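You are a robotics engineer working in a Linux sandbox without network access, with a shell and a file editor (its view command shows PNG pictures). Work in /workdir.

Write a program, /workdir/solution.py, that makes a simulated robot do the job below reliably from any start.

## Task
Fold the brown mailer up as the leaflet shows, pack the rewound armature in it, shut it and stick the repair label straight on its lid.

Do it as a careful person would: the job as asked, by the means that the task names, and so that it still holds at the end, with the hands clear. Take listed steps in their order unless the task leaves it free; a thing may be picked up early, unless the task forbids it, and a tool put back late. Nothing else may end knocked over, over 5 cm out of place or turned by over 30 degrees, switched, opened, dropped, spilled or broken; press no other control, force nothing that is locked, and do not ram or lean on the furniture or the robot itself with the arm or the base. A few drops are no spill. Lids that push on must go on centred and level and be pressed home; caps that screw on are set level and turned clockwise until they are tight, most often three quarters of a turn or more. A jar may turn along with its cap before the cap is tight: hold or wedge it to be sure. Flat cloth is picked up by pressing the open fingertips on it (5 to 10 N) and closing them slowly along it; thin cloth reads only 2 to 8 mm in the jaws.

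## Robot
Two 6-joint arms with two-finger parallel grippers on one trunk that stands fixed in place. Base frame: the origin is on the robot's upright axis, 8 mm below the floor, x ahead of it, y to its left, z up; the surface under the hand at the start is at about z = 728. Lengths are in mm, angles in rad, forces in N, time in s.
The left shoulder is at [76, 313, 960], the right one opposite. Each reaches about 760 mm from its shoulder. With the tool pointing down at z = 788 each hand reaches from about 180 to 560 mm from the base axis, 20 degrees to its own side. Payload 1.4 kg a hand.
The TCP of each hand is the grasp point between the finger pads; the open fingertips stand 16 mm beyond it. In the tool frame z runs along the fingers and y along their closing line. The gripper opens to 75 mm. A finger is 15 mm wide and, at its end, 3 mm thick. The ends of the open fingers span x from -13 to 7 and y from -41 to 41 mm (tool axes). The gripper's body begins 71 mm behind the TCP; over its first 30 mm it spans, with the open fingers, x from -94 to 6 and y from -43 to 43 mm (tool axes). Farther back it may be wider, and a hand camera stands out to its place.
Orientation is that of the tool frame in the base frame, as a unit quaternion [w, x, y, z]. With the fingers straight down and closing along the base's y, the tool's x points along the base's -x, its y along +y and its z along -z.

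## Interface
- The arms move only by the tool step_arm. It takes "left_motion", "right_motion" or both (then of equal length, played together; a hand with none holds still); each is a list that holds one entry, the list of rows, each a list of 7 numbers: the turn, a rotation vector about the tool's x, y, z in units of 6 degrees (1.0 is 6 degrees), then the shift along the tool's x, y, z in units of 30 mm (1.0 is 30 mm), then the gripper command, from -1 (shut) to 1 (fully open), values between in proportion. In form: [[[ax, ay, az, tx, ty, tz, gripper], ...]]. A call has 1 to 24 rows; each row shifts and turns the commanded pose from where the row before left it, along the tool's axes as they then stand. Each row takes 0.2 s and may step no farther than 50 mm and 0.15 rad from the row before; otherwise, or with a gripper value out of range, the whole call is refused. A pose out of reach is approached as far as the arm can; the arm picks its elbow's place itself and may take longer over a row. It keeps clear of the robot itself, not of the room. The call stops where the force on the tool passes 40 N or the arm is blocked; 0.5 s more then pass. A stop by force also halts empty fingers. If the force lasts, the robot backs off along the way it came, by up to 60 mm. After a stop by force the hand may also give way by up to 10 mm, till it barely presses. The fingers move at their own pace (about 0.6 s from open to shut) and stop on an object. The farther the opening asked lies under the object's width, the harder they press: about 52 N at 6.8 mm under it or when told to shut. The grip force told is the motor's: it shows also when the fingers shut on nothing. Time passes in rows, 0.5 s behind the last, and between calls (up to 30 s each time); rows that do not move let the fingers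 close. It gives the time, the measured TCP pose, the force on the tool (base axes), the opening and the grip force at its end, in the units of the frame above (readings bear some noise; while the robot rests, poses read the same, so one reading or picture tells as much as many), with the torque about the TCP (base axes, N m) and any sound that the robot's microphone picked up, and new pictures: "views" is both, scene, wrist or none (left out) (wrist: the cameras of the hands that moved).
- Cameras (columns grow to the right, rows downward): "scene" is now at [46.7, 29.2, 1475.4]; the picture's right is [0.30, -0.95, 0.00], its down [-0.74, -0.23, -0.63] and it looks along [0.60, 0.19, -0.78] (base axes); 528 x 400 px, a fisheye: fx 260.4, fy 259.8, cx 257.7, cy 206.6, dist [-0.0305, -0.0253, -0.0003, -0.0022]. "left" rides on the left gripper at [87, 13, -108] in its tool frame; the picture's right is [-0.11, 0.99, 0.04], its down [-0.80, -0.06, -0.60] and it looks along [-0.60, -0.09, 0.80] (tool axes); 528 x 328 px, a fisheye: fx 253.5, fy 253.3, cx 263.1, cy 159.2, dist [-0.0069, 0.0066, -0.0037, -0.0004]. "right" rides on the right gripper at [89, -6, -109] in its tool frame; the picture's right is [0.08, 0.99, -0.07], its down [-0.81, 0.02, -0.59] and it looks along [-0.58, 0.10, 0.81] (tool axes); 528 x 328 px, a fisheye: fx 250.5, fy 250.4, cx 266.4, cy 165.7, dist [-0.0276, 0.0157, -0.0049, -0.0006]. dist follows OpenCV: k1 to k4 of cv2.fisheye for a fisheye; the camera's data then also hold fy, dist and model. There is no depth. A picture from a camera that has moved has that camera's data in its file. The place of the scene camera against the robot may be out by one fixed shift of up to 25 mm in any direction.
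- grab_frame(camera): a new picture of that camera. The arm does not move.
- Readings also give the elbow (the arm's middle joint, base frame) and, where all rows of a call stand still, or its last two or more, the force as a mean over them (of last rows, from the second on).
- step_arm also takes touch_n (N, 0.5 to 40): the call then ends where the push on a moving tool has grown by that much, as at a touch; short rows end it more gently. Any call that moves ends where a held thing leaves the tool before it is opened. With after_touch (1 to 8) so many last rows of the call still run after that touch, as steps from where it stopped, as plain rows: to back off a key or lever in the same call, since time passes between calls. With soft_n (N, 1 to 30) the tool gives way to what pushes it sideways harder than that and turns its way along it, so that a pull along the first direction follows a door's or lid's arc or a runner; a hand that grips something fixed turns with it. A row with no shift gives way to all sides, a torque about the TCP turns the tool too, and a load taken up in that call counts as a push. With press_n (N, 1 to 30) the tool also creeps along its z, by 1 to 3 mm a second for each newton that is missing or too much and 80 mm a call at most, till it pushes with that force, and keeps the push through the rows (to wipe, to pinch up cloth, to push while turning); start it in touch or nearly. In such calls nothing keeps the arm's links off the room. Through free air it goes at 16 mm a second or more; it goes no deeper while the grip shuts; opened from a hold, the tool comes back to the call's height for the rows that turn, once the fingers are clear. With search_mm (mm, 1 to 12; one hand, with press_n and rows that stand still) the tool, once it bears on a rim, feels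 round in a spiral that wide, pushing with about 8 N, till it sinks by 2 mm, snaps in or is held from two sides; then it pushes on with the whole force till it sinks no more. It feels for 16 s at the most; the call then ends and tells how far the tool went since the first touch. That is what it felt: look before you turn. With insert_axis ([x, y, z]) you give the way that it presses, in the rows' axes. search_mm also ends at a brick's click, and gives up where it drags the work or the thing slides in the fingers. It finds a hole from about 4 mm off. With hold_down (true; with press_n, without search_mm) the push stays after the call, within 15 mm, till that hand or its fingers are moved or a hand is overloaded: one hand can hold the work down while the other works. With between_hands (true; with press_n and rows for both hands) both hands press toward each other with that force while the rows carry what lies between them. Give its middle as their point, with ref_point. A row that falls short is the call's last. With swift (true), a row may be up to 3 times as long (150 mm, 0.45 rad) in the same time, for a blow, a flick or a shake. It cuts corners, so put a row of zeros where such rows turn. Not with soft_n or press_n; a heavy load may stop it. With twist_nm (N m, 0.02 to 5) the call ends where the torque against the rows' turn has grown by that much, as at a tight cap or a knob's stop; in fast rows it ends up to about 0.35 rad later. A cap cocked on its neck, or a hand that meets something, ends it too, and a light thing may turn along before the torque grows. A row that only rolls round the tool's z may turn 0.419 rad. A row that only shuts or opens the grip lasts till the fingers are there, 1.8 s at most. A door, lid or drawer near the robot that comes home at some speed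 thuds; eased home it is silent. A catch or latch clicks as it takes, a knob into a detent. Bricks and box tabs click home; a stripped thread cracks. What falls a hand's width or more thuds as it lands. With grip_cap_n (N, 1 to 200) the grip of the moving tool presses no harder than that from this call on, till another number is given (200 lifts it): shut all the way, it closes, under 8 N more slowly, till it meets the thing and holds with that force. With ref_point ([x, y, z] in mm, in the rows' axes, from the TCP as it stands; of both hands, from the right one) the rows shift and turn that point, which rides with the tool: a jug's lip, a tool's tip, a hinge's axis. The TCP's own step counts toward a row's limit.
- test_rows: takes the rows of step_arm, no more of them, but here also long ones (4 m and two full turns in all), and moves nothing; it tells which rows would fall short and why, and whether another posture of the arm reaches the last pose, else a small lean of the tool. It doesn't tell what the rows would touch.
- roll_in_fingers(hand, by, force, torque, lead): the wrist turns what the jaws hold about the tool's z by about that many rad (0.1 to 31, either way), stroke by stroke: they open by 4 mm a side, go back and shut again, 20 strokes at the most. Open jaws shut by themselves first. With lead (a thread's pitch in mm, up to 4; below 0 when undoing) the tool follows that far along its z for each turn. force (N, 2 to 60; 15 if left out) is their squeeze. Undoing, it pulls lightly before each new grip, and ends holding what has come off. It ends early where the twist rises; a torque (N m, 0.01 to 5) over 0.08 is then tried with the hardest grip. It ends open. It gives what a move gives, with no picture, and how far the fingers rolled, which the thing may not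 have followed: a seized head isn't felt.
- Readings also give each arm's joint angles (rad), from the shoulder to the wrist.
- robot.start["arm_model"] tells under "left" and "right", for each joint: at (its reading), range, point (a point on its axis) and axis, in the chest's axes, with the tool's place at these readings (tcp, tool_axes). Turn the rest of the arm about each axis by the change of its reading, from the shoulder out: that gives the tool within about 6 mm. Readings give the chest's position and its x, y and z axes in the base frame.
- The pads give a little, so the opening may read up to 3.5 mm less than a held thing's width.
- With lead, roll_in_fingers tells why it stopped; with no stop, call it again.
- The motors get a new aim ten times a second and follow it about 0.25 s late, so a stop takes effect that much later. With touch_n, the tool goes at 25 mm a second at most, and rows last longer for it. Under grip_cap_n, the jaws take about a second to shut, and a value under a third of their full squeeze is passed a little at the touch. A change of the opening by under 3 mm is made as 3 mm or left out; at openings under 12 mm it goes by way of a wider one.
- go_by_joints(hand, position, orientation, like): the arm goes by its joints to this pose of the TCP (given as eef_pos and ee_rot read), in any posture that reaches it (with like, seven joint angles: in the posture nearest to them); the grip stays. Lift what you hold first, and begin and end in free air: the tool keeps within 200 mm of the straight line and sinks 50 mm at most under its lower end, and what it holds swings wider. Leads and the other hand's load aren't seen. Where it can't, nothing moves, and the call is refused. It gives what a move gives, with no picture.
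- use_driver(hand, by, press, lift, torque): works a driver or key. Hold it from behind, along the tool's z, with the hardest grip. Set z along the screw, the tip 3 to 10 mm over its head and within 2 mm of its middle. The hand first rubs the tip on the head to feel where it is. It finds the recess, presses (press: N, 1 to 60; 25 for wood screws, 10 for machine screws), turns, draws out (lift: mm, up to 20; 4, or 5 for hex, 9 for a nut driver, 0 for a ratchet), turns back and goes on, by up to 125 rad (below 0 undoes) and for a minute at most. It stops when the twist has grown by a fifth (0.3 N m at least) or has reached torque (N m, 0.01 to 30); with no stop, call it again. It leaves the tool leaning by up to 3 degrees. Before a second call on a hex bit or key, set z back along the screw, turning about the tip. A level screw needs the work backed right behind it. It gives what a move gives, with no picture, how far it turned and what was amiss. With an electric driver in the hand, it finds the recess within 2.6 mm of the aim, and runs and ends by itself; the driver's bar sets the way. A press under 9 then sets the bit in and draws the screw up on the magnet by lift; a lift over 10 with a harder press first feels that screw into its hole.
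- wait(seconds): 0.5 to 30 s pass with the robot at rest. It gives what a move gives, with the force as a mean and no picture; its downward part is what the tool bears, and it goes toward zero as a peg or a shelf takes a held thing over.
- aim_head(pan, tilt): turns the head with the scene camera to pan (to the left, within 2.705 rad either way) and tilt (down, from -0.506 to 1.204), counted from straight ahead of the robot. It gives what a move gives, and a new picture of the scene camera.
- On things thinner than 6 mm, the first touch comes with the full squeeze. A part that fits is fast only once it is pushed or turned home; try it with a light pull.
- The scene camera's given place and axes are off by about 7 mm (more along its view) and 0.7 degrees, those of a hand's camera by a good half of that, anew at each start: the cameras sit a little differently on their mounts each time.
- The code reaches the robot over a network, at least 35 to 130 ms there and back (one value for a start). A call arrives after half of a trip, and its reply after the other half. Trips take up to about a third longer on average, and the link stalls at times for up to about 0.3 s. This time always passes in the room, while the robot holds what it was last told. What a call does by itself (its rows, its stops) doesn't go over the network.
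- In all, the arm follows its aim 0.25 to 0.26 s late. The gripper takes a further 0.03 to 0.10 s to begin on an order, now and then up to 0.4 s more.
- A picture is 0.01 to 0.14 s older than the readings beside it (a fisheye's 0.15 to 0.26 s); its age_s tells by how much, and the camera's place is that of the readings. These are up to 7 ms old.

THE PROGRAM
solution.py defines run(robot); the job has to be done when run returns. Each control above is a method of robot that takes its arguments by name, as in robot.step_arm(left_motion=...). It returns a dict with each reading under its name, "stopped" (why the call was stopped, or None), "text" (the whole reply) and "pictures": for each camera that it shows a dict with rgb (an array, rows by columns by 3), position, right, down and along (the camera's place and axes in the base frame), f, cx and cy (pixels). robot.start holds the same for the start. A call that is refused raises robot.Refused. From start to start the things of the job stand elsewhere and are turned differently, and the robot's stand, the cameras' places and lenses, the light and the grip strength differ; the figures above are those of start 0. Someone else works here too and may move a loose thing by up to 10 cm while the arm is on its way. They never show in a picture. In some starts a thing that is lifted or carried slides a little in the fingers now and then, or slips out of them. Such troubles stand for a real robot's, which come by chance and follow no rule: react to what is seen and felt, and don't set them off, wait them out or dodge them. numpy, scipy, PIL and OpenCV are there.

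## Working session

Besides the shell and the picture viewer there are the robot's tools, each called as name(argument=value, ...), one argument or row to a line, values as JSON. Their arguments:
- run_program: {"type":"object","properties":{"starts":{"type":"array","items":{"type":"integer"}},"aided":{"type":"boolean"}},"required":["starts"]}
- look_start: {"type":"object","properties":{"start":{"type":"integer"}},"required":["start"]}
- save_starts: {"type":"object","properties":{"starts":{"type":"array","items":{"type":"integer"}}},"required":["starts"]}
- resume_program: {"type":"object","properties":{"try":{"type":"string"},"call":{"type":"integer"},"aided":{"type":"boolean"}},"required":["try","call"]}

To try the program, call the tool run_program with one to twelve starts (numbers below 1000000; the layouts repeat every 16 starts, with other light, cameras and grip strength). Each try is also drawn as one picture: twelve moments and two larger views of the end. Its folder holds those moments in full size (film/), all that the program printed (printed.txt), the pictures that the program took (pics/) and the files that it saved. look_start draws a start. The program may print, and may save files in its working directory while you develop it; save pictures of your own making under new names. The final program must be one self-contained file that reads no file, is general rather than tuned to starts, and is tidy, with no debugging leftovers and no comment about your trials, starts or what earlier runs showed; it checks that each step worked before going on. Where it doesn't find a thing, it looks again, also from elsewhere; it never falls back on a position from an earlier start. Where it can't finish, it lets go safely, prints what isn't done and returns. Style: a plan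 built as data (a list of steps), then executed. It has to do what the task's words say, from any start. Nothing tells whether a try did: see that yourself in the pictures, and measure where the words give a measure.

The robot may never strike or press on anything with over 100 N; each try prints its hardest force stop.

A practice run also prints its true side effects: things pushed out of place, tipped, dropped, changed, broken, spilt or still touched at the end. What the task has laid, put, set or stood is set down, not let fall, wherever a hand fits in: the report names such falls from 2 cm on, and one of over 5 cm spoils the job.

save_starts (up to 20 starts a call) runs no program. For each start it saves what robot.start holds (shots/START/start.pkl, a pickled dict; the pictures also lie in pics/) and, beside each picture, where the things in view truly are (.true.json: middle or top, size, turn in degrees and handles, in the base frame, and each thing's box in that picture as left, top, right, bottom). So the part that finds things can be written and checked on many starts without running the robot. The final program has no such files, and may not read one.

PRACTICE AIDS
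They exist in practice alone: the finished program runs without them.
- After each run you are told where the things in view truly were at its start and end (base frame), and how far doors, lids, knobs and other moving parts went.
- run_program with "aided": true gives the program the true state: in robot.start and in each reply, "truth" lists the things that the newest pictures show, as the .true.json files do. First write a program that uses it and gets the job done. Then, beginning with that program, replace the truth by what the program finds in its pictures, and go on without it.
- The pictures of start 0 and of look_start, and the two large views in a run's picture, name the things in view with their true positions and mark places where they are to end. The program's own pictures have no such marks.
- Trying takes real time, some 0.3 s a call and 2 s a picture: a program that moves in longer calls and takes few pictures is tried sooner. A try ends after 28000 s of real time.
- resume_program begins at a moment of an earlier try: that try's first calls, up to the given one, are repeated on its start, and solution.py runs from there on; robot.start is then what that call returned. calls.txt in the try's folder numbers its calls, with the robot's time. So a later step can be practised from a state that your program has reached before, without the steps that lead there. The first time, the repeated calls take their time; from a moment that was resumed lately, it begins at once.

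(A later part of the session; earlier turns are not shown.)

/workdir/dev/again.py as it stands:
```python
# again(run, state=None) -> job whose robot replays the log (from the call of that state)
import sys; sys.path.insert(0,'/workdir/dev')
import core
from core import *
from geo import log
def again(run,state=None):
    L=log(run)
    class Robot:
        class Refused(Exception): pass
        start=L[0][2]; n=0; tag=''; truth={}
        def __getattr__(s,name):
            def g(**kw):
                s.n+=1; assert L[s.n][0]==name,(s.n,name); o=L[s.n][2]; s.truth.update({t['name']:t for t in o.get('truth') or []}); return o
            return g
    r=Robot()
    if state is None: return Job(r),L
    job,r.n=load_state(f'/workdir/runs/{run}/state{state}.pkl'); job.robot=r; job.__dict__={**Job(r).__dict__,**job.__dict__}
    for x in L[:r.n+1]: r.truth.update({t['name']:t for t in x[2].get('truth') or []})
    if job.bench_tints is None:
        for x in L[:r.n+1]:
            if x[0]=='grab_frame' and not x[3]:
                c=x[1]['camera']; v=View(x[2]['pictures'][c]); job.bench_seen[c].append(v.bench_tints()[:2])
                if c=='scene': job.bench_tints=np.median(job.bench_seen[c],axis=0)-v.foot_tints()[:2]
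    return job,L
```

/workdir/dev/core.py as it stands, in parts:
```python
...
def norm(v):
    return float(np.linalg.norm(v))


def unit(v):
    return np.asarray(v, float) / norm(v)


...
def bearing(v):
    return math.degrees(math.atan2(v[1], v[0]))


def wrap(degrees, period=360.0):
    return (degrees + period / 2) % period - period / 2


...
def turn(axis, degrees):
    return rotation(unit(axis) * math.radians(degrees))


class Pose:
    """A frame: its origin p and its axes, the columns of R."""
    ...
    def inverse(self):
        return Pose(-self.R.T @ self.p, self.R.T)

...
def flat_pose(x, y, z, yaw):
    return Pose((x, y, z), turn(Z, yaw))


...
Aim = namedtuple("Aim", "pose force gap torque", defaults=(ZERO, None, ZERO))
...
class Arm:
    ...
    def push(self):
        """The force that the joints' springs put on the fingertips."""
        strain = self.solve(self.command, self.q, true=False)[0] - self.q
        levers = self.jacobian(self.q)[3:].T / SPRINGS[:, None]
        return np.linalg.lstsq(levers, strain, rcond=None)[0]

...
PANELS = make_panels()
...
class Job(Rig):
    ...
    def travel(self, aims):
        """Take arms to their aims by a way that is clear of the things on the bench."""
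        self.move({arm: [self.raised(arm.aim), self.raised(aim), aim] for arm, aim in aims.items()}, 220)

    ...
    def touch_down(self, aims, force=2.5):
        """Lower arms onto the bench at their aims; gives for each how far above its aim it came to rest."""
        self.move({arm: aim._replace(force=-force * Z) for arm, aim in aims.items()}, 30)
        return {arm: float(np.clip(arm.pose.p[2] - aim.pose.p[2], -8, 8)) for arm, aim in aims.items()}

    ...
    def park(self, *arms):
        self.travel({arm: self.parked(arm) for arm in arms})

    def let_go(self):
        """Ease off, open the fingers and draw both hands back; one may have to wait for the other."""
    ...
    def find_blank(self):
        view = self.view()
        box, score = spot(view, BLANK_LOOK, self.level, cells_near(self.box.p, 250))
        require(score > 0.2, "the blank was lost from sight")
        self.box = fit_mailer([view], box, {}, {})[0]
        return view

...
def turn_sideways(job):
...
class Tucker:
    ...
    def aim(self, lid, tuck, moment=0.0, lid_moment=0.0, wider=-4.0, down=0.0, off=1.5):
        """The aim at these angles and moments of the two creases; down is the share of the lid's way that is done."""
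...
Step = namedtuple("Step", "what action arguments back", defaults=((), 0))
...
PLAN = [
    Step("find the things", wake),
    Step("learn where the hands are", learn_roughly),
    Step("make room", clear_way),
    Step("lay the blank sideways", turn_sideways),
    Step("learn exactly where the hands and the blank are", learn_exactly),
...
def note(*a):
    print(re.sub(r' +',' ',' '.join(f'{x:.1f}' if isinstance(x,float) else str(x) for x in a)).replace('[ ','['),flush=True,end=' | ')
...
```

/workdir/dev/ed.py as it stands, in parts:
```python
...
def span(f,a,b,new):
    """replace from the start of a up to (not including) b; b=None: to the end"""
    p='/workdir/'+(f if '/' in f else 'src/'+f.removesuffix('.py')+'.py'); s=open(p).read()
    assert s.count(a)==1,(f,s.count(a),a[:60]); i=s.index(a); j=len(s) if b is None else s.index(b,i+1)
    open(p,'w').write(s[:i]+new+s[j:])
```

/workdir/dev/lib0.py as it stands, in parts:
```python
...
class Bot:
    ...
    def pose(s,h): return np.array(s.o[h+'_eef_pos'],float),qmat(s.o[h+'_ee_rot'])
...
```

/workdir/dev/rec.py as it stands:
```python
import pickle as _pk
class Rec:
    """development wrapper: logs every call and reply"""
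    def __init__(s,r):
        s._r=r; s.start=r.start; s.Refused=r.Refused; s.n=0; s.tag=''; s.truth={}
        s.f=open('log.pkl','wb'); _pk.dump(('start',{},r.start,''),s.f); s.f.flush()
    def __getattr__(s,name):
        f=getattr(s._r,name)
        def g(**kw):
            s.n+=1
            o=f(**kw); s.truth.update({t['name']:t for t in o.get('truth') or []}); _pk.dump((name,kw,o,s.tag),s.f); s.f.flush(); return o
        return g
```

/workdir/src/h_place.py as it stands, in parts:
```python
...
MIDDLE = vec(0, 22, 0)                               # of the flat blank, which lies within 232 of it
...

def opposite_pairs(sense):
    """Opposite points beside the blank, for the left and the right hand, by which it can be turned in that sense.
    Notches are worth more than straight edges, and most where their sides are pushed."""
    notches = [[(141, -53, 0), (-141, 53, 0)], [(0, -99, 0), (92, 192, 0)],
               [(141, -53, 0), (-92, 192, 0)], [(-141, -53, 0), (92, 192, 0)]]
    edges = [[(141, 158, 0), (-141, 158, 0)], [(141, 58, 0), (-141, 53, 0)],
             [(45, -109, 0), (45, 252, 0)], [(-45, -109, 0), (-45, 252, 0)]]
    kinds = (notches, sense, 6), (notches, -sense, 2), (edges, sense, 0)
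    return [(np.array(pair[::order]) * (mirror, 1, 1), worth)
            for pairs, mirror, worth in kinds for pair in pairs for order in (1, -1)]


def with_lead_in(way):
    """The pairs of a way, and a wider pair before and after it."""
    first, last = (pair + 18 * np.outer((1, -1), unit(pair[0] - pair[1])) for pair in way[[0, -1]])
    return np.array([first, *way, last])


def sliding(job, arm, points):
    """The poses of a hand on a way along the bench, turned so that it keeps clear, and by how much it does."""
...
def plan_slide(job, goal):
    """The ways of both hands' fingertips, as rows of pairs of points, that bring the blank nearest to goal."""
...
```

```bash
cd /workdir && cat > dev/slid.py <<'EOF'
# slid.py RUN : for each slide, the planned pair, where the fingers ended in the blank's frame, and their lag
import sys; sys.path.insert(0,'/workdir/dev')
import core
from again import *
I=lambda v:','.join(str(int(round(x))) for x in v)
for run in sys.argv[1:]:
    job,L=again(run,3); print(run)
    rec={}
    ps=core.__dict__.setdefault('ps0',core.plan_slide)
    def plan(job,goal): rec['way']=w=ps(job,goal); rec['pair']=job.box.inverse()(w[0]); rec['pos']=[]; rec['box']=job.box; return w
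    core.plan_slide=plan
    mv=job.move
    def move(aims,*a,**k):
        mv(aims,*a,**k); rec.setdefault('pos',[]).append(np.array([x.pose.p for x in job.arms]))
    job.move=move
    fb=job.find_blank
    def find():
        fb()
        if 'way' in rec:
            e=rec['pos'][-3]; w=rec['way']; ang=wrap(bearing(w[-1,0]-w[-1,1])-bearing(w[0,0]-w[0,1]))
            print(f" turn {ang:.0f}/{wrap(job.box.yaw-rec['box'].yaw):.0f} shift {I((w[-1]-w[0]).mean(0)[:2])}",*(f"[{I(rec['pair'][k,:2])} > {I(job.box.inverse()(e[k]))} lag0 {I((w[-1,k]-rec['pos'][2][k])[:2])} lag {I((w[-1,k]-e[k])[:2])} z0 {rec['pos'][1][k][2]-job.level:.0f}]" for k in (0,1)))
    job.find_blank=find
    try: turn_sideways(job)
    except Exception as e: print(repr(e))
EOF
python3 dev/slid.py 117_start61 117_start77 117_start48 117_start57 117_start60
```

```text
117_start61
530 98 147 | push [-1.3 -1.2 -3.3] [-2.1 0.5 -1.3] | push [-0.1 -0.7 -3. ] [-2.1 1.2 -1.6] | push [1.2 -0.2 -3. ] [-0.1 1.3 -1.1] |  turn 0/-6 shift -161,-73 [0,-99 > 11,-52,5 lag0 10,15 lag 3,12 z0 4] [-92,192 > -97,208,-7 lag0 -11,-8 lag 1,-12 z0 -5]
395 48 141 | push [1.1 -1.2 -4.6] [-1.8 2.8 -2.1] | push [0.2 -1. -5. ] [-1.6 2.5 -2.2] | push [-0.9 -0.4 -5.1] [-1.1 2.3 -1.9] |  turn -23/-18 shift -8,17 [141,-53 > 101,-53,4 lag0 -3,11 lag -1,11 z0 1] [-92,192 > -92,200,-7 lag0 -5,-8 lag -1,-10 z0 -6]
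389 62 123 | push [3. -7.2 -6.7] [-0.2 3. -3.4] | push [3.6 -6.5 -4.4] [0.6 3.2 -3.4] | push [0.1 -0.9 -0.2] [0.8 1.9 -2.1] |  turn -48/-53 shift -2,-33 [141,-53 > 104,-56,7 lag0 36,-19 lag -25,32 z0 0] [-141,53 > -145,53,-6 lag0 3,0 lag -13,-16 z0 -6]
412 40 70 | push [-2.1 -4.9 -3.8] [-1.1 0.2 -3.5] | push [-2.2 -4.2 -3.4] [-0.8 0.2 -3.7] | push [-1.1 -3.5 -3.1] [-0.2 0.4 -3.6] |  turn 0/0 shift -35,-42 [141,53 > 136,59,2 lag0 -6,1 lag 6,6 z0 1] [-141,-53 > -137,-45,-4 lag0 2,-6 lag 3,-2 z0 -5]
380 -4 70 | push [3.9 -7.4 -7. ] [-3.8 5.9 -3.7] | push [2.2 -5.1 -2.8] [-1.2 2.8 -2.6] | push [-0.4 -1.3 -1. ] [1.4 1.5 -1.5] |  turn -30/-30 shift -7,-8 [141,53 > 132,18,6 lag0 40,-23 lag -21,20 z0 1] [-141,-53 > -155,-52,-7 lag0 -28,7 lag 8,-5 z0 -7]
377 0 40 | push [3.5 -3.4 -4.6] [-1.2 4.5 -4.2] | push [5.5 -3.4 -5. ] [0.8 4.3 -3.2] | push [6.3 -3.6 -4.6] [1.5 4.1 -2.7] |  turn -8/-9 shift 3,5 [92,192 > 100,187,1 lag0 21,-2 lag -19,1 z0 0] [-141,-53 > -142,-51,-6 lag0 8,3 lag 0,-2 z0 -6]
378 -4 31 | push [3.1 -7.7 -6.8] [-2.6 3.6 -3. ] | push [3.2 -6.2 -3.8] [-2.1 2.8 -3.6] | push [1.4 -2.1 -2.4] [1.1 0.9 -2.3] |  turn -45/-39 shift 14,-40 [92,192 > 166,151,6 lag0 33,-22 lag -24,28 z0 1] [0,-99 > 0,-104,-7 lag0 -16,0 lag 16,-3 z0 -6]
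326 -5 -7 | push [2.1 -5.1 -5.4] [1.2 0.5 -2.7] | push [2.4 -5.1 -4.3] [-0.8 0.6 -3.2] | push [1.1 -2.5 -2.4] [-1.7 0.9 -4.4] |  turn -6/-11 shift 29,-15 [92,192 > 116,186,4 lag0 20,-7 lag -9,32 z0 1] [0,-99 > 32,-74,-3 lag0 -26,-12 lag -5,-10 z0 -5]
327 -21 -18 | push [0.4 0.8 -4. ] [4.7 4.3 -5. ] | push [1.4 2.1 -4.1] [6.1 5. -5.3] | push [1.9 1.9 -4.6] [6.6 5.4 -4.5] |  turn 5/6 shift 20,12 [45,252 > 47,251,1 lag0 6,8 lag -1,-4 z0 1] [45,-109 > 47,-113,-6 lag0 22,8 lag -8,1 z0 -7]
356 -12 -12 | 117_start77
519 96 147 | push [-2. -1.1 -3.5] [-1.9 -0.1 -3.2] |  turn 0/1 shift -150,-61 [0,-99 > 8,-73,3 lag0 6,14 lag 7,14 z0 2] [-92,192 > -73,193,7 lag0 -8,-11 lag -2,-11 z0 4]
384 37 148 | push [1. -7.4 -6.3] [-1.6 3.8 -3.6] | push [-0.1 -3.9 -1.7] [-1.4 2.3 -2.6] | push [-2. -0.8 -1. ] [1.3 1.9 -1.9] |  turn -24/-26 shift -23,-7 [0,-99 > -24,-100,2 lag0 20,-20 lag -13,20 z0 0] [-92,192 > -91,196,2 lag0 -15,0 lag 10,-3 z0 3]
386 32 123 | push [3.4 -6.8 -6.3] [0.2 2.9 -3.3] | push [3.1 -5.4 -3.9] [1.4 3.3 -3.2] | push [-0.1 -1.7 -0.5] [1.8 2.4 -1.7] |  turn -48/-48 shift -1,-19 [141,-53 > 123,-85,2 lag0 41,-18 lag -30,21 z0 -1] [-141,53 > -138,55,3 lag0 4,-1 lag -4,-7 z0 3]
389 17 75 | push [2.9 -4.6 -5.4] [-0. 0.4 -1.4] | push [4.3 -4.9 -4.8] [0.6 0.1 -1. ] | push [2.8 -2.6 -2.2] [1. -0.2 -0.8] |  turn -40/-35 shift -14,-15 [141,53 > 146,50,2 lag0 33,-5 lag -13,24 z0 -0] [-141,-53 > -124,1,6 lag0 -3,-13 lag -8,-13 z0 5]
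395 -30 40 | push [3.5 -3. -4.9] [-0.3 0.4 -1.6] | push [1.9 -1.8 -3.1] [0.6 0.2 -1. ] | push [-0.6 -0.4 -2.7] [0.8 -0.2 -0.8] |  turn -54/-27 shift 8,-6 [92,192 > 158,155,1 lag0 34,4 lag 0,19 z0 -0] [0,-99 > -40,-32,6 lag0 -1,-13 lag -8,-14 z0 6]
368 -46 12 | push [4. -2.5 -4.6] [-0.7 1.3 -2.4] | push [5. -2.8 -4.3] [-0.3 0.6 -1.3] | push [3.3 -2.2 -2.4] [0.2 0.5 -1.9] |  turn -27/-7 shift 5,20 [92,192 > 169,168,1 lag0 37,4 lag -14,21 z0 -0] [0,-99 > -19,-34,6 lag0 -10,-16 lag -8,-18 z0 3]
351 -46 5 | push [3.5 -2.7 -4.8] [-1.7 9.3 -6.1] | push [3.8 -3.2 -4.5] [1.5 5.2 -3.2] | push [3.7 -2.3 -3.5] [0.2 0.7 0. ] |  turn -20/-22 shift 16,25 [92,192 > 112,190,1 lag0 30,-1 lag -11,11 z0 -0] [0,-99 > 20,-77,6 lag0 -10,22 lag -7,-20 z0 3]
337 -2 -16 | 117_start48
382 84 82 | push [2.7 -5.3 -5.5] [-1.4 2. -4.1] | push [0.9 -1.8 -3. ] [-1. 1.2 -3.9] | push [-1.1 -0.3 -3. ] [-0.7 0.5 -4.2] |  turn -58/-54 shift -15,6 [141,53 > 147,56,1 lag0 33,-7 lag 3,22 z0 1] [-141,-53 > -110,-4,8 lag0 -14,-16 lag -13,-16 z0 5]
369 55 28 | push [-0.3 2.4 -3.5] [-0.6 7.4 -6.2] | push [-0.3 1.1 -4.8] [-1.1 6.4 -3.4] | push [-0.5 -0.1 -5.1] [-2.1 4.9 -3.2] |  turn 0/1 shift -1,52 [92,192 > 99,185,2 lag0 -3,13 lag -2,-1 z0 2] [0,-99 > 9,-97,8 lag0 0,10 lag -3,-11 z0 5]
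363 110 29 | push [3. -7.8 -5.4] [-3.6 3.7 -3.6] | push [2.6 -7.1 -4.3] [-2.9 2.9 -3.6] | push [1.7 -5.7 -3.3] [-1.7 1.8 -3.6] |  turn -44/-46 shift 28,-35 [92,192 > 105,182,2 lag0 28,-19 lag -16,10 z0 2] [0,-99 > -2,-105,6 lag0 -24,0 lag 7,-4 z0 5]
351 113 -16 | 117_start57
411 244 -143 | push [-0.4 -1.7 -3.4] [-0.7 -2.7 -1.6] | push [-1.5 -0.7 -3.7] [-0.8 -1.4 -1.5] | push [-1.7 0.2 -3.2] [-0.5 -0.3 -1.8] |  turn 0/20 shift -68,-241 [0,-99 > 50,-85,-1 lag0 -15,24 lag -2,20 z0 -5] [92,192 > 215,125,0 lag0 6,-13 lag 12,-15 z0 2]
386 58 -123 | push [-3.4 -7.4 -5.1] [-1.6 -0.2 -2. ] | push [-4.3 -7.5 -4.7] [-3. -0.8 -3. ] | push [-3.3 -6.6 -4. ] [-3.3 -0.3 -4.6] |  turn 0/2 shift -48,-60 [-141,-53 > -131,-51,-5 lag0 -12,-10 lag 16,1 z0 -5] [141,53 > 153,54,-1 lag0 -12,-8 lag 5,5 z0 -1]
332 5 -120 | push [-0.6 -0.8 -2. ] [3.3 4.8 -5.8] | push [-0.1 -0.7 -1.6] [-0. 1.4 -2.2] | push [0.1 -0.5 -1.8] [-0.8 0.3 -2. ] |  turn 69/49 shift 1,33 [-141,53 > -92,-15,0 lag0 -9,13 lag -8,12 z0 -2] [141,58 > 139,94,0 lag0 41,9 lag -3,-19 z0 -2]
342 23 -72 | push [-0.3 -4.3 -4.3] [4.6 5.3 -6.2] | push [0.9 -2.6 -2. ] [0.5 2.8 -2.5] | push [1.3 -1.7 -1.9] [-1.7 1.7 -2.3] |  turn 58/60 shift -23,5 [-92,192 > -97,187,-5 lag0 6,-4 lag -2,9 z0 -5] [141,-53 > 124,-45,2 lag0 45,11 lag -4,-13 z0 -2]
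367 -37 -11 | push [-1.8 -1.6 -3.2] [-1.4 1.1 -3.6] | push [-1.9 -2.5 -3.1] [-0.9 0. -3.3] | push [-1.3 -3. -2.8] [-0.4 -0.7 -3.3] |  turn -2/-3 shift -13,4 [-92,192 > -103,182,-4 lag0 0,1 lag 5,3 z0 -4] [0,-99 > -8,-96,1 lag0 4,-11 lag 3,-8 z0 -0]
356 -32 -14 | 117_start60
445 78 132 | push [-4. -7.6 -5.5] [-2.9 -0.3 -2.6] | push [-4.2 -7.1 -4.9] [-4.1 -0.4 -4.3] | push [-1.7 -4.8 -3.3] [-3.7 0.8 -5.7] |  turn 0/1 shift -72,-67 [141,-53 > 147,-49,5 lag0 -17,-11 lag 26,7 z0 3] [-92,192 > -85,200,0 lag0 -18,-10 lag 23,11 z0 -1]
357 3 134 | push [2.4 -6.6 -6.4] [-0.4 5.2 -6.8] | push [-1.4 -1.9 -1.1] [0.9 1.9 -1. ] | push [-2.3 -1.1 -1.5] [2.3 0.5 -1. ] |  turn -67/-68 shift 12,-20 [141,-53 > 130,-59,6 lag0 32,-20 lag -8,10 z0 4] [-141,53 > -143,58,0 lag0 -4,4 lag 2,-6 z0 -2]
373 -12 66 | push [2.9 -1.9 -3.6] [-1.8 2.9 -6.2] | push [3.9 -3. -3.4] [-1.4 1. -4.1] | push [2.7 -2.8 -2.5] [-0.7 -0.2 -4.3] |  turn -52/-45 shift 20,44 [92,192 > 112,189,5 lag0 22,4 lag -5,19 z0 5] [-141,-53 > -134,10,4 lag0 -16,-18 lag -6,-20 z0 -0]
372 -52 21 | push [1.6 -2.4 -5.7] [-1.7 3.1 -4.4] | push [1.6 -2.1 -4.5] [-1.6 1.8 -4.1] | push [0.3 -1.7 -4.5] [-0.1 0.7 -4.6] |  turn -35/-26 shift 9,1 [92,192 > 118,159,8 lag0 11,10 lag 2,16 z0 4] [0,-99 > -17,-83,4 lag0 -14,-8 lag -2,-16 z0 -1]
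354 -24 -5 | push [1. -2.4 -3.8] [-3.4 5.4 -5.2] | push [-0.1 -2.2 -4.9] [-2.8 5. -4.7] | push [-0.4 -1.7 -4.9] [-1.2 5.4 -4.4] |  turn -9/-9 shift 6,5 [-92,192 > -94,196,4 lag0 -15,4 lag 1,0 z0 4] [0,-99 > -7,-100,0 lag0 -6,7 lag 7,3 z0 -1]
351 -28 -13 | 
```

```bash
cd /workdir && cat mk.sh dev/twice.py dev/once.py; cat dev/harness.py; cat src/z_plan.py
```

```text
#!/bin/bash
# mk.sh [LAST [RUN STEP [extra.py]]] : development build of the whole plan
cd /workdir; R=None; [ -n "$2" ] && R="('$2',$3)"
cat src/*.py dev/rec.py dev/devtools.py dev/harness.py > dev/core.py
(cat dev/core.py; echo "LAST=${1:-99}; RESUME=$R"; [ -n "$4" ] && cat $4) > solution.py; python3 -m py_compile solution.py
TRIES=2
TRIES=1
# development harness: runs PLAN[FIRST:LAST], logs truth against belief, saves the job's state after each step
import time as _time
from collections import defaultdict
def true_things(job,cams=('scene',)):
    job.robot.tag='dev'; T={}
    for c in cams:
        for t in job.robot.grab_frame(camera=c).get('truth',[]): T[t['name']]=t
    job.robot.tag=''; return T
FOLDNAME={'front wall':'front','back wall':'back','lid':'lid','tuck flap':'tuck'}
for s_,n_ in ((-1,'left'),(1,'right')):
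    for a_,b_ in (('outer wall','outer'),('wall top','top'),('inner wall','inner'),('front ear','front ear'),('back ear','back ear'),('lid wing','wing')): FOLDNAME[n_+' '+a_]=(b_,s_)
def report(job,tag='',T=None):
    T=T or job.robot.truth; m=T.get('brown mailer'); o=[]
    if m and job.box:
        true=flat_pose(*(vec(*m['centre'])-1.5*Z),m['yaw']) if job.folds.get('lid',0)<60 else true_box(T)
        if 'learn' in tag: o+=['frame',true.p-job.box.p]; job.dev=job.box*true.inverse()
        e=job.box.inverse()*getattr(job,'dev',Pose())*true; b=tuple(int(v) for v in(*true.p[:2],true.yaw))
        if ':' in tag: o+=[b]
        if max(*abs(e.p[:2]),abs(e.yaw))>1.5: o+=[f'err {e.p[0]:.0f},{e.p[1]:.0f},{e.yaw:.0f}']
        if m['tilt']>1: o+=[f"tilt {m['tilt']}"]
    for n,t in sorted(T.items()):
        if 'now' in t:
            k=SHORT[n[13:]]; b=job.folds.get(FOLDNAME[n[13:]],0)
            if abs(t['now']-_SEEN.get(k,0))>2.5 or 'look' in tag and abs(b-t['now'])>9: o.append(f"{k}={t['now']:.0f}"+(f"({b:.0f})" if abs(b-t['now'])>3 and 'look' in tag else '')); _SEEN[k]=t['now']
    if ':' in tag: note(*(f'UNR {k[0]}:{k[1]}{k[2]}{v}' for k,v in _UN.items()),f'#{job.robot.n}',tag,*o); print(); _UN.clear()
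    else: note(tag,*o)
def peek(job,tag=''):
    true_things(job,('right','left','scene')); report(job,' .'+tag)
def label_report(job,seen=None):
    T={**job.robot.truth,**({} if seen else true_things(job,('left','scene')))}; t=T.get('repair label'); true=flat_pose(*t['centre'],t['yaw']+90); m=T['brown mailer lid']
    if seen: e=seen.inverse()*job.dev*true; note('lab.err',e.p,wrap((job.dev*true).yaw-bearing(seen.R[:,1])+90),'tilt',t['tilt'])
    else:
        b=true_box(T); e=(b*LABEL_PLACE).inverse()*true; note('LAB',e.p,e.yaw,'tilt',t['tilt'],'z',np.array(t['foot_top_z'])-b.p[2],'lid',m['now'])
def feeder(job):
    T=true_things(job,('scene','right')); l=T.get('repair label',{}); note('feeder',T.get('label feeder',{}).get('centre'),l.get('centre'),l.get('tilt'))
def true_box(T):
    w=T['brown mailer front wall']; yaw=bearing(-vec(*w['axis'])); return flat_pose(*(w['pivot']+46.4*turn(Z,yaw)[:,1]-1.5*Z),yaw)
def save_state(job,k):
    r=job.robot; job.robot=None
    class P(pickle.Pickler):
        def persistent_id(s,o): return o.__name__ if isinstance(o,type) and globals().get(o.__name__) is o else None
    with open(f'state{k}.pkl','wb') as f: P(f).dump((job,r.n))
    job.robot=r
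def load_state(path):
    class U(pickle.Unpickler):
        def persistent_load(s,n): return globals()[n]
    return U(open(path,'rb')).load()
def run(robot):
    robot=dev_start(robot); first=0
    if RESUME:
        import glob
        first=RESUME[1]; job,robot.n=load_state(sorted(glob.glob(f'/workdir/runs/{RESUME[0]}*/state{first}.pkl'),key=len)[0]); job.robot=robot; job.__dict__={**Job(robot).__dict__,**job.__dict__} if 'arm_model' in robot.start else {'card_seen':{c:[.41] for c in('scene','left','right')},'bench_seen':defaultdict(list),'bench_tints':None,'lid_bent':0,'label_held':None,'label_laid':False,**job.__dict__}
    else: job=Job(robot)
    _JOB[0]=job
    k=first; fails=[]
    while k<min(LAST,len(PLAN)):
        step=PLAN[k]
        try: ok=perform(job,step)
        except Exception as e:
            note('CRASH',repr(e),[(f.name,f.lineno) for f in traceback.extract_tb(e.__traceback__)[1:7]]); report(job,f'{k}:x'); break
        if not ok:
            fails.append(k)
            if fails.count(k)>=(TRIES if k>4 else 3): report(job,f'{k}:x'); break
            k-=step.back; continue
        report(job,f'{k}:{step.action.__name__}'); k+=1
        save_state(job,k)
    note('cpu',_time.process_time())
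_row_to=Arm.row_to; _JOB=[None]
def _watch(arm,aim):
    job=_JOB[0]
    if job and job.bench and aim.pose.p[2]<job.level+90:
        r=job.bench.room_for([aim.pose])
        if r<12:
            f=[f for f in traceback.extract_stack() if f.name not in('_watch','move','travel','park','<listcomp>','<dictcomp>','push_against','settle','touch_down','swing')][-1]
            if f.name!='take_label': k=('NEAR '+f.name,'',arm.name[0]); _UN[k]=min(_UN.get(k,99),int(r))
    return _row_to(arm,aim)
Arm.row_to=_watch
# ---------------------------------------------------------------- the plan

# A step raises Trouble where its check fails. It is then tried again, beginning that many steps back.
Step = namedtuple("Step", "what action arguments back", defaults=((), 0))
TRIES = 3

PLAN = [
    Step("find the things", wake),
    Step("learn where the hands are", learn_roughly),
    Step("make room", clear_way),
    Step("lay the blank sideways", turn_sideways),
    Step("learn exactly where the hands and the blank are", learn_exactly),
    Step("raise the front wall", raise_front),
    Step("crease the front and back walls", crease_walls),
    Step("turn the mailer to face the robot", turn_to_face),
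    Step("fold the left ears in", fold_ears, (LEFT,)),
    Step("fold the right ears in", fold_ears, (RIGHT,)),
    Step("roll the right side wall over its ears", roll_side, (RIGHT,)),
    Step("roll the left side wall over its ears", roll_side, (LEFT,)),
    Step("pack the armature", pack),
    Step("fold the lid's left wing", fold_wing, (LEFT,)),
    Step("fold the lid's right wing", fold_wing, (RIGHT,)),
    Step("fold the tuck flap", fold_tuck),
    Step("shut the lid", shut_lid),
    Step("take the label", take_label),
    Step("lay the label on the lid", lay_label, back=1),
    Step("press the label on", press_label),
]


def perform(job, step):
    """Carry a step out; tells whether it worked."""
    try:
        step.action(job, *step.arguments)
    except (Trouble, job.robot.Refused) as trouble:
        print(f"{step.what}: {trouble}")
        job.let_go()
        return False
    return True


def run(robot):
    job, failures, k = Job(robot), [], 0
    while k < len(PLAN):
        if perform(job, PLAN[k]):
            k += 1
            continue
        failures.append(k)
        if failures.count(k) == TRIES:
            print("Not done:", "; ".join(step.what for step in PLAN[k:]))
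            return
        k -= PLAN[k].back
    print("The armature is packed, and the mailer is shut and labelled.")
```

```bash
cd /workdir && grep -o "#[0-9]* 2:clear_way" runs/114_start40/out.txt runs/114_start36/out.txt; cat > exp/sl1.py <<'EOF'
TRIES=1
def slide_v(job, goal, down, inward, onward, end, speed=70):
    way = plan_slide(job, goal)
    ways = {arm: sliding(job, arm, with_lead_in(way)[:, k])[0][1:-1] for k, arm in enumerate(job.arms)}
    def beside(arm, k, off=0.0, height=0.0, down=0.0, inward=0.0, onward=0.0):
        pose = ways[arm][k]
        out = unit((pose.p - way[k].mean(axis=0)) * (1, 1, 0))
        force = onward * unit(np.gradient([each.p for each in ways[arm]], axis=0)[k]) - inward * out - down * Z
        return Aim(Pose(off * out + height * Z) * pose, force, 0)
    job.travel({arm: beside(arm, 0, 18, 25) for arm in job.arms})
    for arm, rise in job.touch_down({arm: beside(arm, 0, 18) for arm in job.arms}, 4).items():
        ways[arm] = [Pose(rise * Z) * pose for pose in ways[arm]]
    job.move({arm: [beside(arm, 0, down=down, inward=inward+1),
                    *(beside(arm, k, down=down, inward=inward, onward=onward) for k in range(len(way)))] for arm in job.arms}, speed)
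    line = unit(way[-1, 0] - way[-1, 1])
    if end is None:
      for _ in range(3):
        lags = np.array([(arm.aim.pose.p - arm.pose.p) * (1, 1, 0) for arm in job.arms])
        lags -= np.outer((lags - lags.mean(axis=0)) @ line, line)
        if max(map(norm, lags)) < 4: break
        more = [lag / max(5, norm(lag) / 2.5) + np.clip(-5 - arm.push()[2], 0, 4) * Z for arm, lag in zip(job.arms, lags)]
        job.move({arm: arm.aim._replace(force=arm.aim.force + force) for arm, force in zip(job.arms, more)})
    else:
        job.move({arm: beside(arm,-1,0,0,*end) for arm in job.arms}, 20)
    ends=[arm.pose.p for arm in job.arms]
    job.move({arm: [beside(arm, -1, 8), beside(arm, -1, 14, 25)] for arm in job.arms}, 70)
    job.park(*job.arms)
    ang=wrap(bearing(way[-1,0]-way[-1,1])-bearing(way[0,0]-way[0,1])); pair=job.box.inverse()(way[0]); R=turn(Z,ang)@job.box.R
    want=Pose(way[-1,0]-R@pair[0],R)
    job.find_blank()
    def inside(p):
        p=job.box.inverse()(p); return max(cv2.pointPolygonTest(np.float32(pn.outline),(float(p[0]),float(p[1])),False) for pn in PANELS.values())>0
    e=job.box(MIDDLE)-want(MIDDLE)
    return ang,e[0],e[1],wrap(job.box.yaw-want.yaw),sum(inside(p) for p in ends)
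def experiment(job):
    goals=[(380,0,-40),(380,0,30),(380,0,100),(380,0,170),(440,60,170),(370,0,170),(380,0,100),(380,0,30),(380,0,-40),(380,0,-100)]
    for name,v in VARIANTS.items():
        res=[]
        for x,y,a in goals:
            try: res.append(slide_v(job,flat_pose(x,y,job.level,a),*v))
            except Trouble as t: note('T',t); job.let_go(); job.find_blank()
        r=np.array(res); print('\n',name,v,' '.join(f'{a:.0f}:{x:.0f},{y:.0f},{e:.0f}'+'*'*int(n) for a,x,y,e,n in r),'rms',np.sqrt((r[:,1:4]**2).mean(0)).round(1))
VARIANTS=dict(A=(4,3,2.5,None),B=(2.5,2,2,(1.2,0.5,1)),C=(4,3,2.5,(1.5,0.5,1)),D=(1.5,1,1.2,(0.8,0,0.6)))
PLAN[3]=Step('x',experiment)
EOF
./mk.sh 4 114_start40 3 exp/sl1.py; cat last.sh
```

```text
runs/114_start40/out.txt:#41 2:clear_way
runs/114_start36/out.txt:#40 2:clear_way
#!/bin/bash
# last.sh [n]: out.txt of the latest run (all its starts)
N=${1:-$(ls /workdir/runs | tail -1 | cut -c1-3)}
for d in /workdir/runs/${N}_*; do echo "== $(basename $d)"; cat $d/out.txt; done
```

resume_program(
  try="114_start40",
  call=41,
  aided=true,
)

```text
start 40: the program ran to its end; ended at 684 s after 300 calls; force stops 0; side effects: none; picture: runs/118_start40/film.png
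truly, at the start (base frame, mm): brown mailer middle [323.0, -43.0, 728.0], turned -96.0 degrees; rewound armature middle [318.0, 256.0, 745.0], turned -40.0 degrees; brown mailer inside top [327.0, -43.0, 730.0], turned -96.0 degrees; repair label middle [262.0, -366.0, 802.0], turned -106.0 degrees; brown mailer right inner wall middle [304.0, -235.0, 728.0], turned to -0.0 degrees (shut 90.0, open 0.0); label feeder middle [310.0, -379.0, 764.0], turned -106.0 degrees; brown mailer right wall top middle [307.0, -203.0, 728.0], turned to -0.0 degrees (shut 90.0, open 0.0); brown mailer right outer wall middle [310.0, -170.0, 728.0], turned to -0.0 degrees (shut 90.0, open 0.0); brown mailer right back ear middle [386.0, -165.0, 728.0], turned to 0.0 degrees (shut 90.0, open 0.0); brown mailer left front ear middle [260.0, 79.0, 728.0], turned to -0.0 degrees (shut 90.0, open 0.0); brown mailer left outer wall middle [336.0, 85.0, 728.0], turned to -0.0 degrees (shut 90.0, open 0.0); brown mailer front wall middle [248.0, -35.0, 728.0], turned to 0.0 degrees (shut 90.0, open 0.0); brown mailer right front ear middle [238.0, -150.0, 728.0], turned to -0.0 degrees (shut 90.0, open 0.0); brown mailer right lid wing middle [462.0, -165.0, 728.0], turned to 0.0 degrees (shut 90.0, open 0.0); brown mailer left wall top middle [339.0, 117.0, 728.0], turned to -0.0 degrees (shut 90.0, open 0.0); brown mailer left inner wall middle [342.0, 149.0, 728.0], turned to -0.0 degrees (shut 90.0, open 0.0)
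truly, at the end (base frame, mm): brown mailer middle [401.0, -30.0, 729.0], turned 43.0 degrees; rewound armature middle [348.0, 377.0, 745.0], turned 1.0 degrees; brown mailer inside top [398.0, -27.0, 730.0], turned 43.0 degrees; repair label middle [262.0, -366.0, 802.0], turned -106.0 degrees; label feeder middle [310.0, -379.0, 764.0], turned -106.0 degrees; brown mailer left front ear middle [367.0, -163.0, 729.0], turned to 0.0 degrees (shut 90.0, open 0.0); brown mailer left inner wall middle [259.0, -161.0, 729.0], turned to -0.0 degrees (shut 90.0, open 0.0); brown mailer right lid wing middle [379.0, 154.0, 729.0], turned to 0.0 degrees (shut 90.0, open 0.0); brown mailer left wall top middle [283.0, -139.0, 729.0], turned to 0.1 degrees (shut 90.0, open 0.0); brown mailer tuck flap middle [251.0, 133.0, 729.0], turned to -0.0 degrees (shut 90.0, open 0.0); brown mailer left outer wall middle [307.0, -117.0, 729.0], turned to -0.0 degrees (shut 90.0, open 0.0); brown mailer lid middle [299.0, 81.0, 729.0], turned to 0.0 degrees (shut 90.0, open 0.0); brown mailer right back ear middle [435.0, 102.0, 729.0], turned to 0.0 degrees (shut 90.0, open 0.0); brown mailer front wall middle [452.0, -86.0, 729.0], turned to 0.0 degrees (shut 90.0, open 0.0); brown mailer left back ear middle [266.0, -53.0, 729.0], turned to 0.1 degrees (shut 90.0, open 0.0); brown mailer back wall middle [350.0, 26.0, 729.0], turned to -0.0 degrees (shut 90.0, open 0.0)
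truly, parts that move: brown mailer right inner wall turns from 90 (shut) to 0 (open) degrees: -0 at the start, -0 to 0.2 on the way, 0.1 at the end; brown mailer right wall top turns from 90 (shut) to 0 (open) degrees: -0 at the start, -0 to 0.5 on the way, 0.1 at the end; brown mailer right outer wall turns from 90 (shut) to 0 (open) degrees: -0 at the start, -0 to 0.5 on the way, -0 at the end; brown mailer right back ear turns from 90 (shut) to 0 (open) degrees: 0 at the start, 0 to 1.1 on the way, 0 at the end; brown mailer left front ear turns from 90 (shut) to 0 (open) degrees: -0 at the start, -0 to 1.4 on the way, 0 at the end; brown mailer left outer wall turns from 90 (shut) to 0 (open) degrees: -0 at the start, -0.2 to 0.3 on the way, -0 at the end; brown mailer front wall turns from 90 (shut) to 0 (open) degrees: 0 at the start, 0 to 0.3 on the way, 0 at the end; brown mailer right front ear turns from 90 (shut) to 0 (open) degrees: -0 at the start, -0.1 to 1.3 on the way, 0 at the end
```

```bash
cd /workdir && ./last.sh
```

```text
== 118_start40

 A (4, 3, 2.5, None) 0:6,5,1 69:4,-22,-5* 72:27,4,-27* 62:5,2,-0 0:-2,-15,-5* 0:0,-2,0 29:4,-5,3 -73:23,-53,12* 0:-31,7,9* -75:-68,28,39 rms [26.3 21.  15.8]

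 B (2.5, 2, 2, (1.2, 0.5, 1)) 0:-45,-2,5 11:-9,-1,-2 72:-12,0,-4 48:-26,-25,-13* 0:-28,-35,-6* 45:-3,5,-1 -55:3,-3,-1 -82:-6,3,1 -71:-68,1,52 0:-12,1,5 rms [29.1 13.8 17.1]

 C (4, 3, 2.5, (1.5, 0.5, 1)) -57:2,-1,3 67:38,2,-29* 0:3,-0,-0 59:2,15,-30** 0:7,4,2 0:0,1,-1 68:5,0,0* -70:-12,2,3 -73:-49,-1,38 0:-14,2,3 rms [20.6  5.1 17.8]

 D (1.5, 1, 1.2, (0.8, 0, 0.6)) -41:6,-1,1 69:23,-4,-49* 78:-45,-33,-19* 0:-11,1,4* 0:-50,-29,-1* 70:-45,-21,-46 33:-40,2,-17* 0:-27,-11,-3** 0:-26,-2,-3** -44:13,-21,10* rms [32.3 17.1 23.1]
UNR touch_down:935l(9, 0, 'plate') #341 3:experiment (401, -30, 43) | 
cpu 81.8 | 
```

```bash
cd /workdir && ./mk.sh 4 "" "" dev/twice.py && sed -e "s/\*(f\"\[{I(rec\['pair'\]\[k,:2\])} > .*for k in (0,1)))/*('['+' '.join(I((w[-1,k]-p[k])*(1,1,-1)) for p in rec['pos'][2:-2])+']' for k in (0,1)))/" dev/slid.py > tmp/slid2.py && sed -i 's/^I=lambda/core.note=lambda *a:None\nI=lambda/' tmp/slid2.py && python3 tmp/slid2.py 117_start60 117_start61 117_start57
```

```text
117_start60
 turn 0/1 shift -72,-67 [-17,-11,5 -1,-4,4 25,4,5 26,7,5] [-18,-10,1 -6,-3,0 12,7,0 23,11,0]
 turn -67/-68 shift 12,-20 [32,-20,4 -24,24,8 -17,19,6 -8,10,6] [-4,4,0 5,-11,1 5,-11,0 2,-6,0]
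 turn -52/-45 shift 20,44 [22,4,4 12,10,4 -6,18,5 -5,19,5] [-16,-18,4 -6,-24,4 -5,-21,4 -6,-20,4]
 turn -35/-26 shift 9,1 [11,10,7 2,16,8 2,16,8 2,16,8] [-14,-8,3 -3,-17,3 0,-18,4 -2,-16,4]
 turn -9/-9 shift 6,5 [-15,4,4 -4,0,4 2,0,4 1,0,4] [-6,7,0 9,3,0 8,3,0 7,3,0]
117_start61
 turn 0/-6 shift -161,-73 [10,15,5 10,16,5 9,13,5 3,12,5] [-11,-8,-6 6,-7,-7 6,-9,-7 1,-12,-7]
 turn -23/-18 shift -8,17 [-3,11,4 -3,12,4 -2,12,4 -1,11,4] [-5,-8,-7 -1,-9,-7 -1,-9,-7 -1,-10,-7]
 turn -48/-53 shift -2,-33 [36,-19,2 15,-6,2 -37,35,9 -25,32,7] [3,0,-6 3,0,-6 -5,-9,-5 -13,-16,-6]
 turn 0/0 shift -35,-42 [-6,1,2 5,5,2 6,6,1 6,6,2] [2,-6,-4 3,-2,-4 4,-2,-4 3,-2,-4]
 turn -30/-30 shift -7,-8 [40,-23,2 -3,3,3 -26,20,6 -21,20,6] [-28,7,-6 19,-3,-7 19,-4,-7 8,-5,-7]
 turn -8/-9 shift 3,5 [21,-2,1 13,-2,0 -5,-1,1 -19,1,1] [8,3,-7 7,2,-7 1,0,-7 0,-2,-6]
 turn -45/-39 shift 14,-40 [33,-22,2 11,-3,2 -32,27,11 -24,28,6] [-16,0,-6 12,-1,-6 17,-3,-7 16,-3,-7]
 turn -6/-11 shift 29,-15 [20,-7,2 7,6,3 -5,28,3 -9,32,4] [-26,-12,-3 -22,-11,-3 -8,-10,-3 -5,-10,-3]
 turn 5/6 shift 20,12 [6,8,1 3,3,1 0,-2,1 -1,-4,1] [22,8,-7 8,5,-7 -4,2,-6 -8,1,-6]
117_start57
 turn 0/20 shift -68,-241 [-15,24,0 -12,25,0 -2,21,0 -2,20,-1] [6,-13,0 7,-15,0 12,-13,0 12,-15,0]
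 turn 0/2 shift -48,-60 [-12,-10,-4 -3,-5,-4 14,2,-5 16,1,-5] [-12,-8,-1 -4,-3,-1 6,5,-1 5,5,-1]
 turn 69/49 shift 1,33 [-9,13,0 -8,13,0 -8,13,0 -8,12,0] [41,9,-1 -16,-28,4 -5,-23,0 -3,-19,0]
 turn 58/60 shift -23,5 [6,-4,-5 0,10,-4 -1,9,-4 -2,9,-5] [45,11,0 -23,-16,3 -22,-15,3 -4,-13,2]
 turn -2/-3 shift -13,4 [0,1,-4 0,1,-4 5,2,-4 5,3,-4] [4,-11,2 3,-10,2 3,-9,2 3,-8,1]
```

```bash
cd /workdir && cat > tmp/e.py <<'EOF'
import sys; sys.path.insert(0,'dev'); from ed import *
span('h_place','def opposite_pairs','def with_lead_in','''def opposite_pairs(sense):
    """Opposite points beside the blank, for the left and the right hand, by which it can be turned in that sense.
    Notches are worth more than straight edges, and most where the fingers push on their sides."""
    notches = [[(141, -53, 0), (-141, 53, 0)], [(0, -99, 0), (92, 192, 0)],
               [(141, -53, 0), (-92, 192, 0)], [(-141, -53, 0), (92, 192, 0)]]
    others = [[(141, 158, 0), (-141, 158, 0)], [(141, 58, 0), (-141, 53, 0)], [(-141, -53, 0), (141, 53, 0)],
              [(45, -109, 0), (45, 252, 0)], [(-45, -109, 0), (-45, 252, 0)]]
    return [(np.array(pair[::order]) * (sense, 1, 1), 6 * (pair in notches))
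            for pair in notches + others for order in (1, -1)]


''')
sub('exp/sl1.py','''    if end is None:
''','''    lag0=[(arm.aim.pose.p-arm.pose.p)@unit(way[-1,k]-way[-2,k]) for k,arm in enumerate(job.arms)]
    if end=='soft':
      for _ in range(3):
        lags = np.array([(arm.aim.pose.p - arm.pose.p) * (1, 1, 0) for arm in job.arms])
        lags -= np.outer((lags - lags.mean(axis=0)) @ line, line)
        if max(map(norm, lags)) < 6: break
        job.move({arm: arm.aim._replace(force=arm.aim.force + lag / max(10, norm(lag) / 1.8)) for arm, lag in zip(job.arms, lags)})
    elif end is None:
''')
sub('exp/sl1.py','sum(inside(p) for p in ends)\n','sum(inside(p) for p in ends),*lag0,*(sum(abs(pair[k,:2])) for k in (0,1))\n')
sub('exp/sl1.py',"""f'{a:.0f}:{x:.0f},{y:.0f},{e:.0f}'+'*'*int(n) for a,x,y,e,n in r""","""N.get(round(p),'?')+N.get(round(q),'?')+f'{a:.0f}:{x:.0f},{y:.0f},{e:.0f}'+'*'*int(n)+f'({l:.0f},{m:.0f})' for a,x,y,e,n,l,m,p,q in r""")
sub('exp/sl1.py','VARIANTS=dict(A=(4,3,2.5,None),B=(2.5,2,2,(1.2,0.5,1)),C=(4,3,2.5,(1.5,0.5,1)),D=(1.5,1,1.2,(0.8,0,0.6)))',
 "N={194:'A',99:'D',284:'C',299:'w',199:'b',154:'f',297:'t'}\nVARIANTS=dict(A=(4,3,2.5,'soft'),E=(4,2,3.7,'soft'),F=(3,2,2.8,'soft'),G=(4,3,3.7,'soft'),H=(5.5,3,5,'soft'))")
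EOF
python3 tmp/e.py; ./mk.sh 4 114_start40 3 exp/sl1.py
```

```text
(no output)
```

resume_program(
  try="114_start40",
  call=41,
  aided=true,
)

```text
start 40: the program ran to its end; ended at 928 s after 446 calls; force stops 0; side effects: none; picture: runs/119_start40/film.png
truly, at the start (base frame, mm): brown mailer middle [323.0, -43.0, 728.0], turned -96.0 degrees; rewound armature middle [318.0, 256.0, 745.0], turned -40.0 degrees; brown mailer inside top [327.0, -43.0, 730.0], turned -96.0 degrees; repair label middle [262.0, -366.0, 802.0], turned -106.0 degrees; brown mailer right inner wall middle [304.0, -235.0, 728.0], turned to -0.0 degrees (shut 90.0, open 0.0); label feeder middle [310.0, -379.0, 764.0], turned -106.0 degrees; brown mailer right wall top middle [307.0, -203.0, 728.0], turned to -0.0 degrees (shut 90.0, open 0.0); brown mailer right outer wall middle [310.0, -170.0, 728.0], turned to -0.0 degrees (shut 90.0, open 0.0); brown mailer right back ear middle [386.0, -165.0, 728.0], turned to 0.0 degrees (shut 90.0, open 0.0); brown mailer left front ear middle [260.0, 79.0, 728.0], turned to -0.0 degrees (shut 90.0, open 0.0); brown mailer left outer wall middle [336.0, 85.0, 728.0], turned to -0.0 degrees (shut 90.0, open 0.0); brown mailer front wall middle [248.0, -35.0, 728.0], turned to 0.0 degrees (shut 90.0, open 0.0); brown mailer right front ear middle [238.0, -150.0, 728.0], turned to -0.0 degrees (shut 90.0, open 0.0); brown mailer right lid wing middle [462.0, -165.0, 728.0], turned to 0.0 degrees (shut 90.0, open 0.0); brown mailer left wall top middle [339.0, 117.0, 728.0], turned to -0.0 degrees (shut 90.0, open 0.0); brown mailer left inner wall middle [342.0, 149.0, 728.0], turned to -0.0 degrees (shut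 90.0, open 0.0)
truly, at the end (base frame, mm): brown mailer middle [298.0, -18.0, 729.0], turned 16.0 degrees; rewound armature middle [348.0, 377.0, 745.0], turned 1.0 degrees; brown mailer inside top [297.0, -14.0, 730.0], turned 16.0 degrees; repair label middle [262.0, -366.0, 802.0], turned -106.0 degrees; label feeder middle [310.0, -379.0, 764.0], turned -106.0 degrees; brown mailer tuck flap middle [235.0, 194.0, 729.0], turned to 0.0 degrees (shut 90.0, open 0.0); brown mailer right lid wing middle [359.0, 156.0, 729.0], turned to 0.0 degrees (shut 90.0, open 0.0); brown mailer lid middle [255.0, 126.0, 728.0], turned to -0.0 degrees (shut 90.0, open 0.0); brown mailer front wall middle [319.0, -91.0, 729.0], turned to -0.0 degrees (shut 90.0, open 0.0); brown mailer left front ear middle [208.0, -122.0, 729.0], turned to 0.0 degrees (shut 90.0, open 0.0); brown mailer right back ear middle [387.0, 86.0, 729.0], turned to 0.0 degrees (shut 90.0, open 0.0); brown mailer back wall middle [276.0, 55.0, 729.0], turned to 0.0 degrees (shut 90.0, open 0.0); brown mailer left lid wing middle [151.0, 95.0, 729.0], turned to 0.1 degrees (shut 90.0, open 0.0); brown mailer right front ear middle [429.0, -57.0, 729.0], turned to 0.8 degrees (shut 90.0, open 0.0); brown mailer left outer wall middle [175.0, -54.0, 729.0], turned to -0.0 degrees (shut 90.0, open 0.0); brown mailer right outer wall middle [420.0, 18.0, 729.0], turned to 0.0 degrees (shut 90.0, open 0.0)
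truly, parts that move: brown mailer right inner wall turns from 90 (shut) to 0 (open) degrees: -0 at the start, -0.1 to -0 on the way, -0.1 at the end; brown mailer right wall top turns from 90 (shut) to 0 (open) degrees: -0 at the start, -0 to 0.5 on the way, 0.1 at the end; brown mailer right outer wall turns from 90 (shut) to 0 (open) degrees: -0 at the start, -0 to 0.2 on the way, 0 at the end; brown mailer right back ear turns from 90 (shut) to 0 (open) degrees: 0 at the start, 0 to 1.5 on the way, 0 at the end; brown mailer left front ear turns from 90 (shut) to 0 (open) degrees: -0 at the start, -0 to 2 on the way, 0 at the end; brown mailer left outer wall turns from 90 (shut) to 0 (open) degrees: -0 at the start, -0 to 0.1 on the way, -0 at the end; brown mailer front wall turns from 90 (shut) to 0 (open) degrees: 0 at the start, -0.1 to 0.1 on the way, -0 at the end; brown mailer right front ear turns from 90 (shut) to 0 (open) degrees: -0 at the start, -0.1 to 1 on the way, 0.8 at the end
```

```bash
cd /workdir && ./last.sh
```

```text
== 119_start40

 A (4, 3, 2.5, 'soft') AA0:5,-1,-2(-2,19) AA70:5,-21,-4*(2,-0) tf73:36,9,-36*(-1,-7) CA74:4,0,-0(-2,-11) AA0:1,-10,-5*(-7,-20) AA0:44,28,1*(-24,29) AA0:-2,3,-0*(-3,15) AA-45:4,-36,3*(27,2) tf-73:-39,-9,33*(79,4) CA-79:3,-28,12**(75,9) rms [22.  18.9 16. ]

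 E (4, 2, 3.7, 'soft') AA34:-7,-28,-8*(1,-20) tf71:47,-3,-39(-18,-5) CD0:1,-2,-2(-9,11) CA-68:3,10,0*(37,-2) AA0:6,-0,3(3,-8) AA0:0,1,2(-4,-2) AA-71:4,-1,-1*(6,-8) DC-35:-1,0,-1(3,-8) DC60:-6,-22,-6*(-11,-18) AA36:2,4,2*(-8,21) rms [15.2 11.8 12.9]

 F (3, 2, 2.8, 'soft') AA58:-3,-13,-3*(-6,-13) tf65:9,2,-1(-13,8) CA47:4,4,-0(-9,10) AA86:33,39,-37*(-9,-10) AC52:0,-15,-3*(-13,-9) DC0:4,-7,3*(11,16) AC-56:6,10,1*(-13,-9) AA-85:19,-35,14*(4,-1) tf-84:-90,-7,65(66,-4) CD0:-82,19,-8(-25,-1) rms [40.3 19.4 24.3]

 G (4, 3, 3.7, 'soft') CD0:-2,-1,3(11,11) CD10:1,-3,0(-1,1) AA70:1,-0,2(-13,15) AA51:-14,-29,-10*(-7,-16) AA0:-15,-39,-9*(-12,-23) AA0:3,0,4(1,-24) AA-38:-2,0,-2(14,14) AA-68:1,-0,-1(12,-11) tf-69:-88,-3,54*(65,11) CD0:-14,12,9*(-22,4) rms [28.9 16.  17.9]

 H (5.5, 3, 5, 'soft') CD-63:-3,17,2*(-27,-13) tf68:31,-6,-35*(-33,-36) CA74:3,5,0(-13,5) AA86:-5,-30,-6*(-12,-28) AA0:-6,-31,-7*(4,-25) AA0:-5,-4,0**(-23,-11) AA-42:-1,-0,-1(26,15) AA-69:6,-35,9*(15,-9) tf-79:-119,-16,65*(72,-6) CD0:-102,9,-8(-26,-4) rms [50.6 19.4 23.9]
UNR touch_down:935l(10, 0, 'plate') #487 3:experiment (298, -18, 16) err -4,1,-1 | 
cpu 100.0 | 
```

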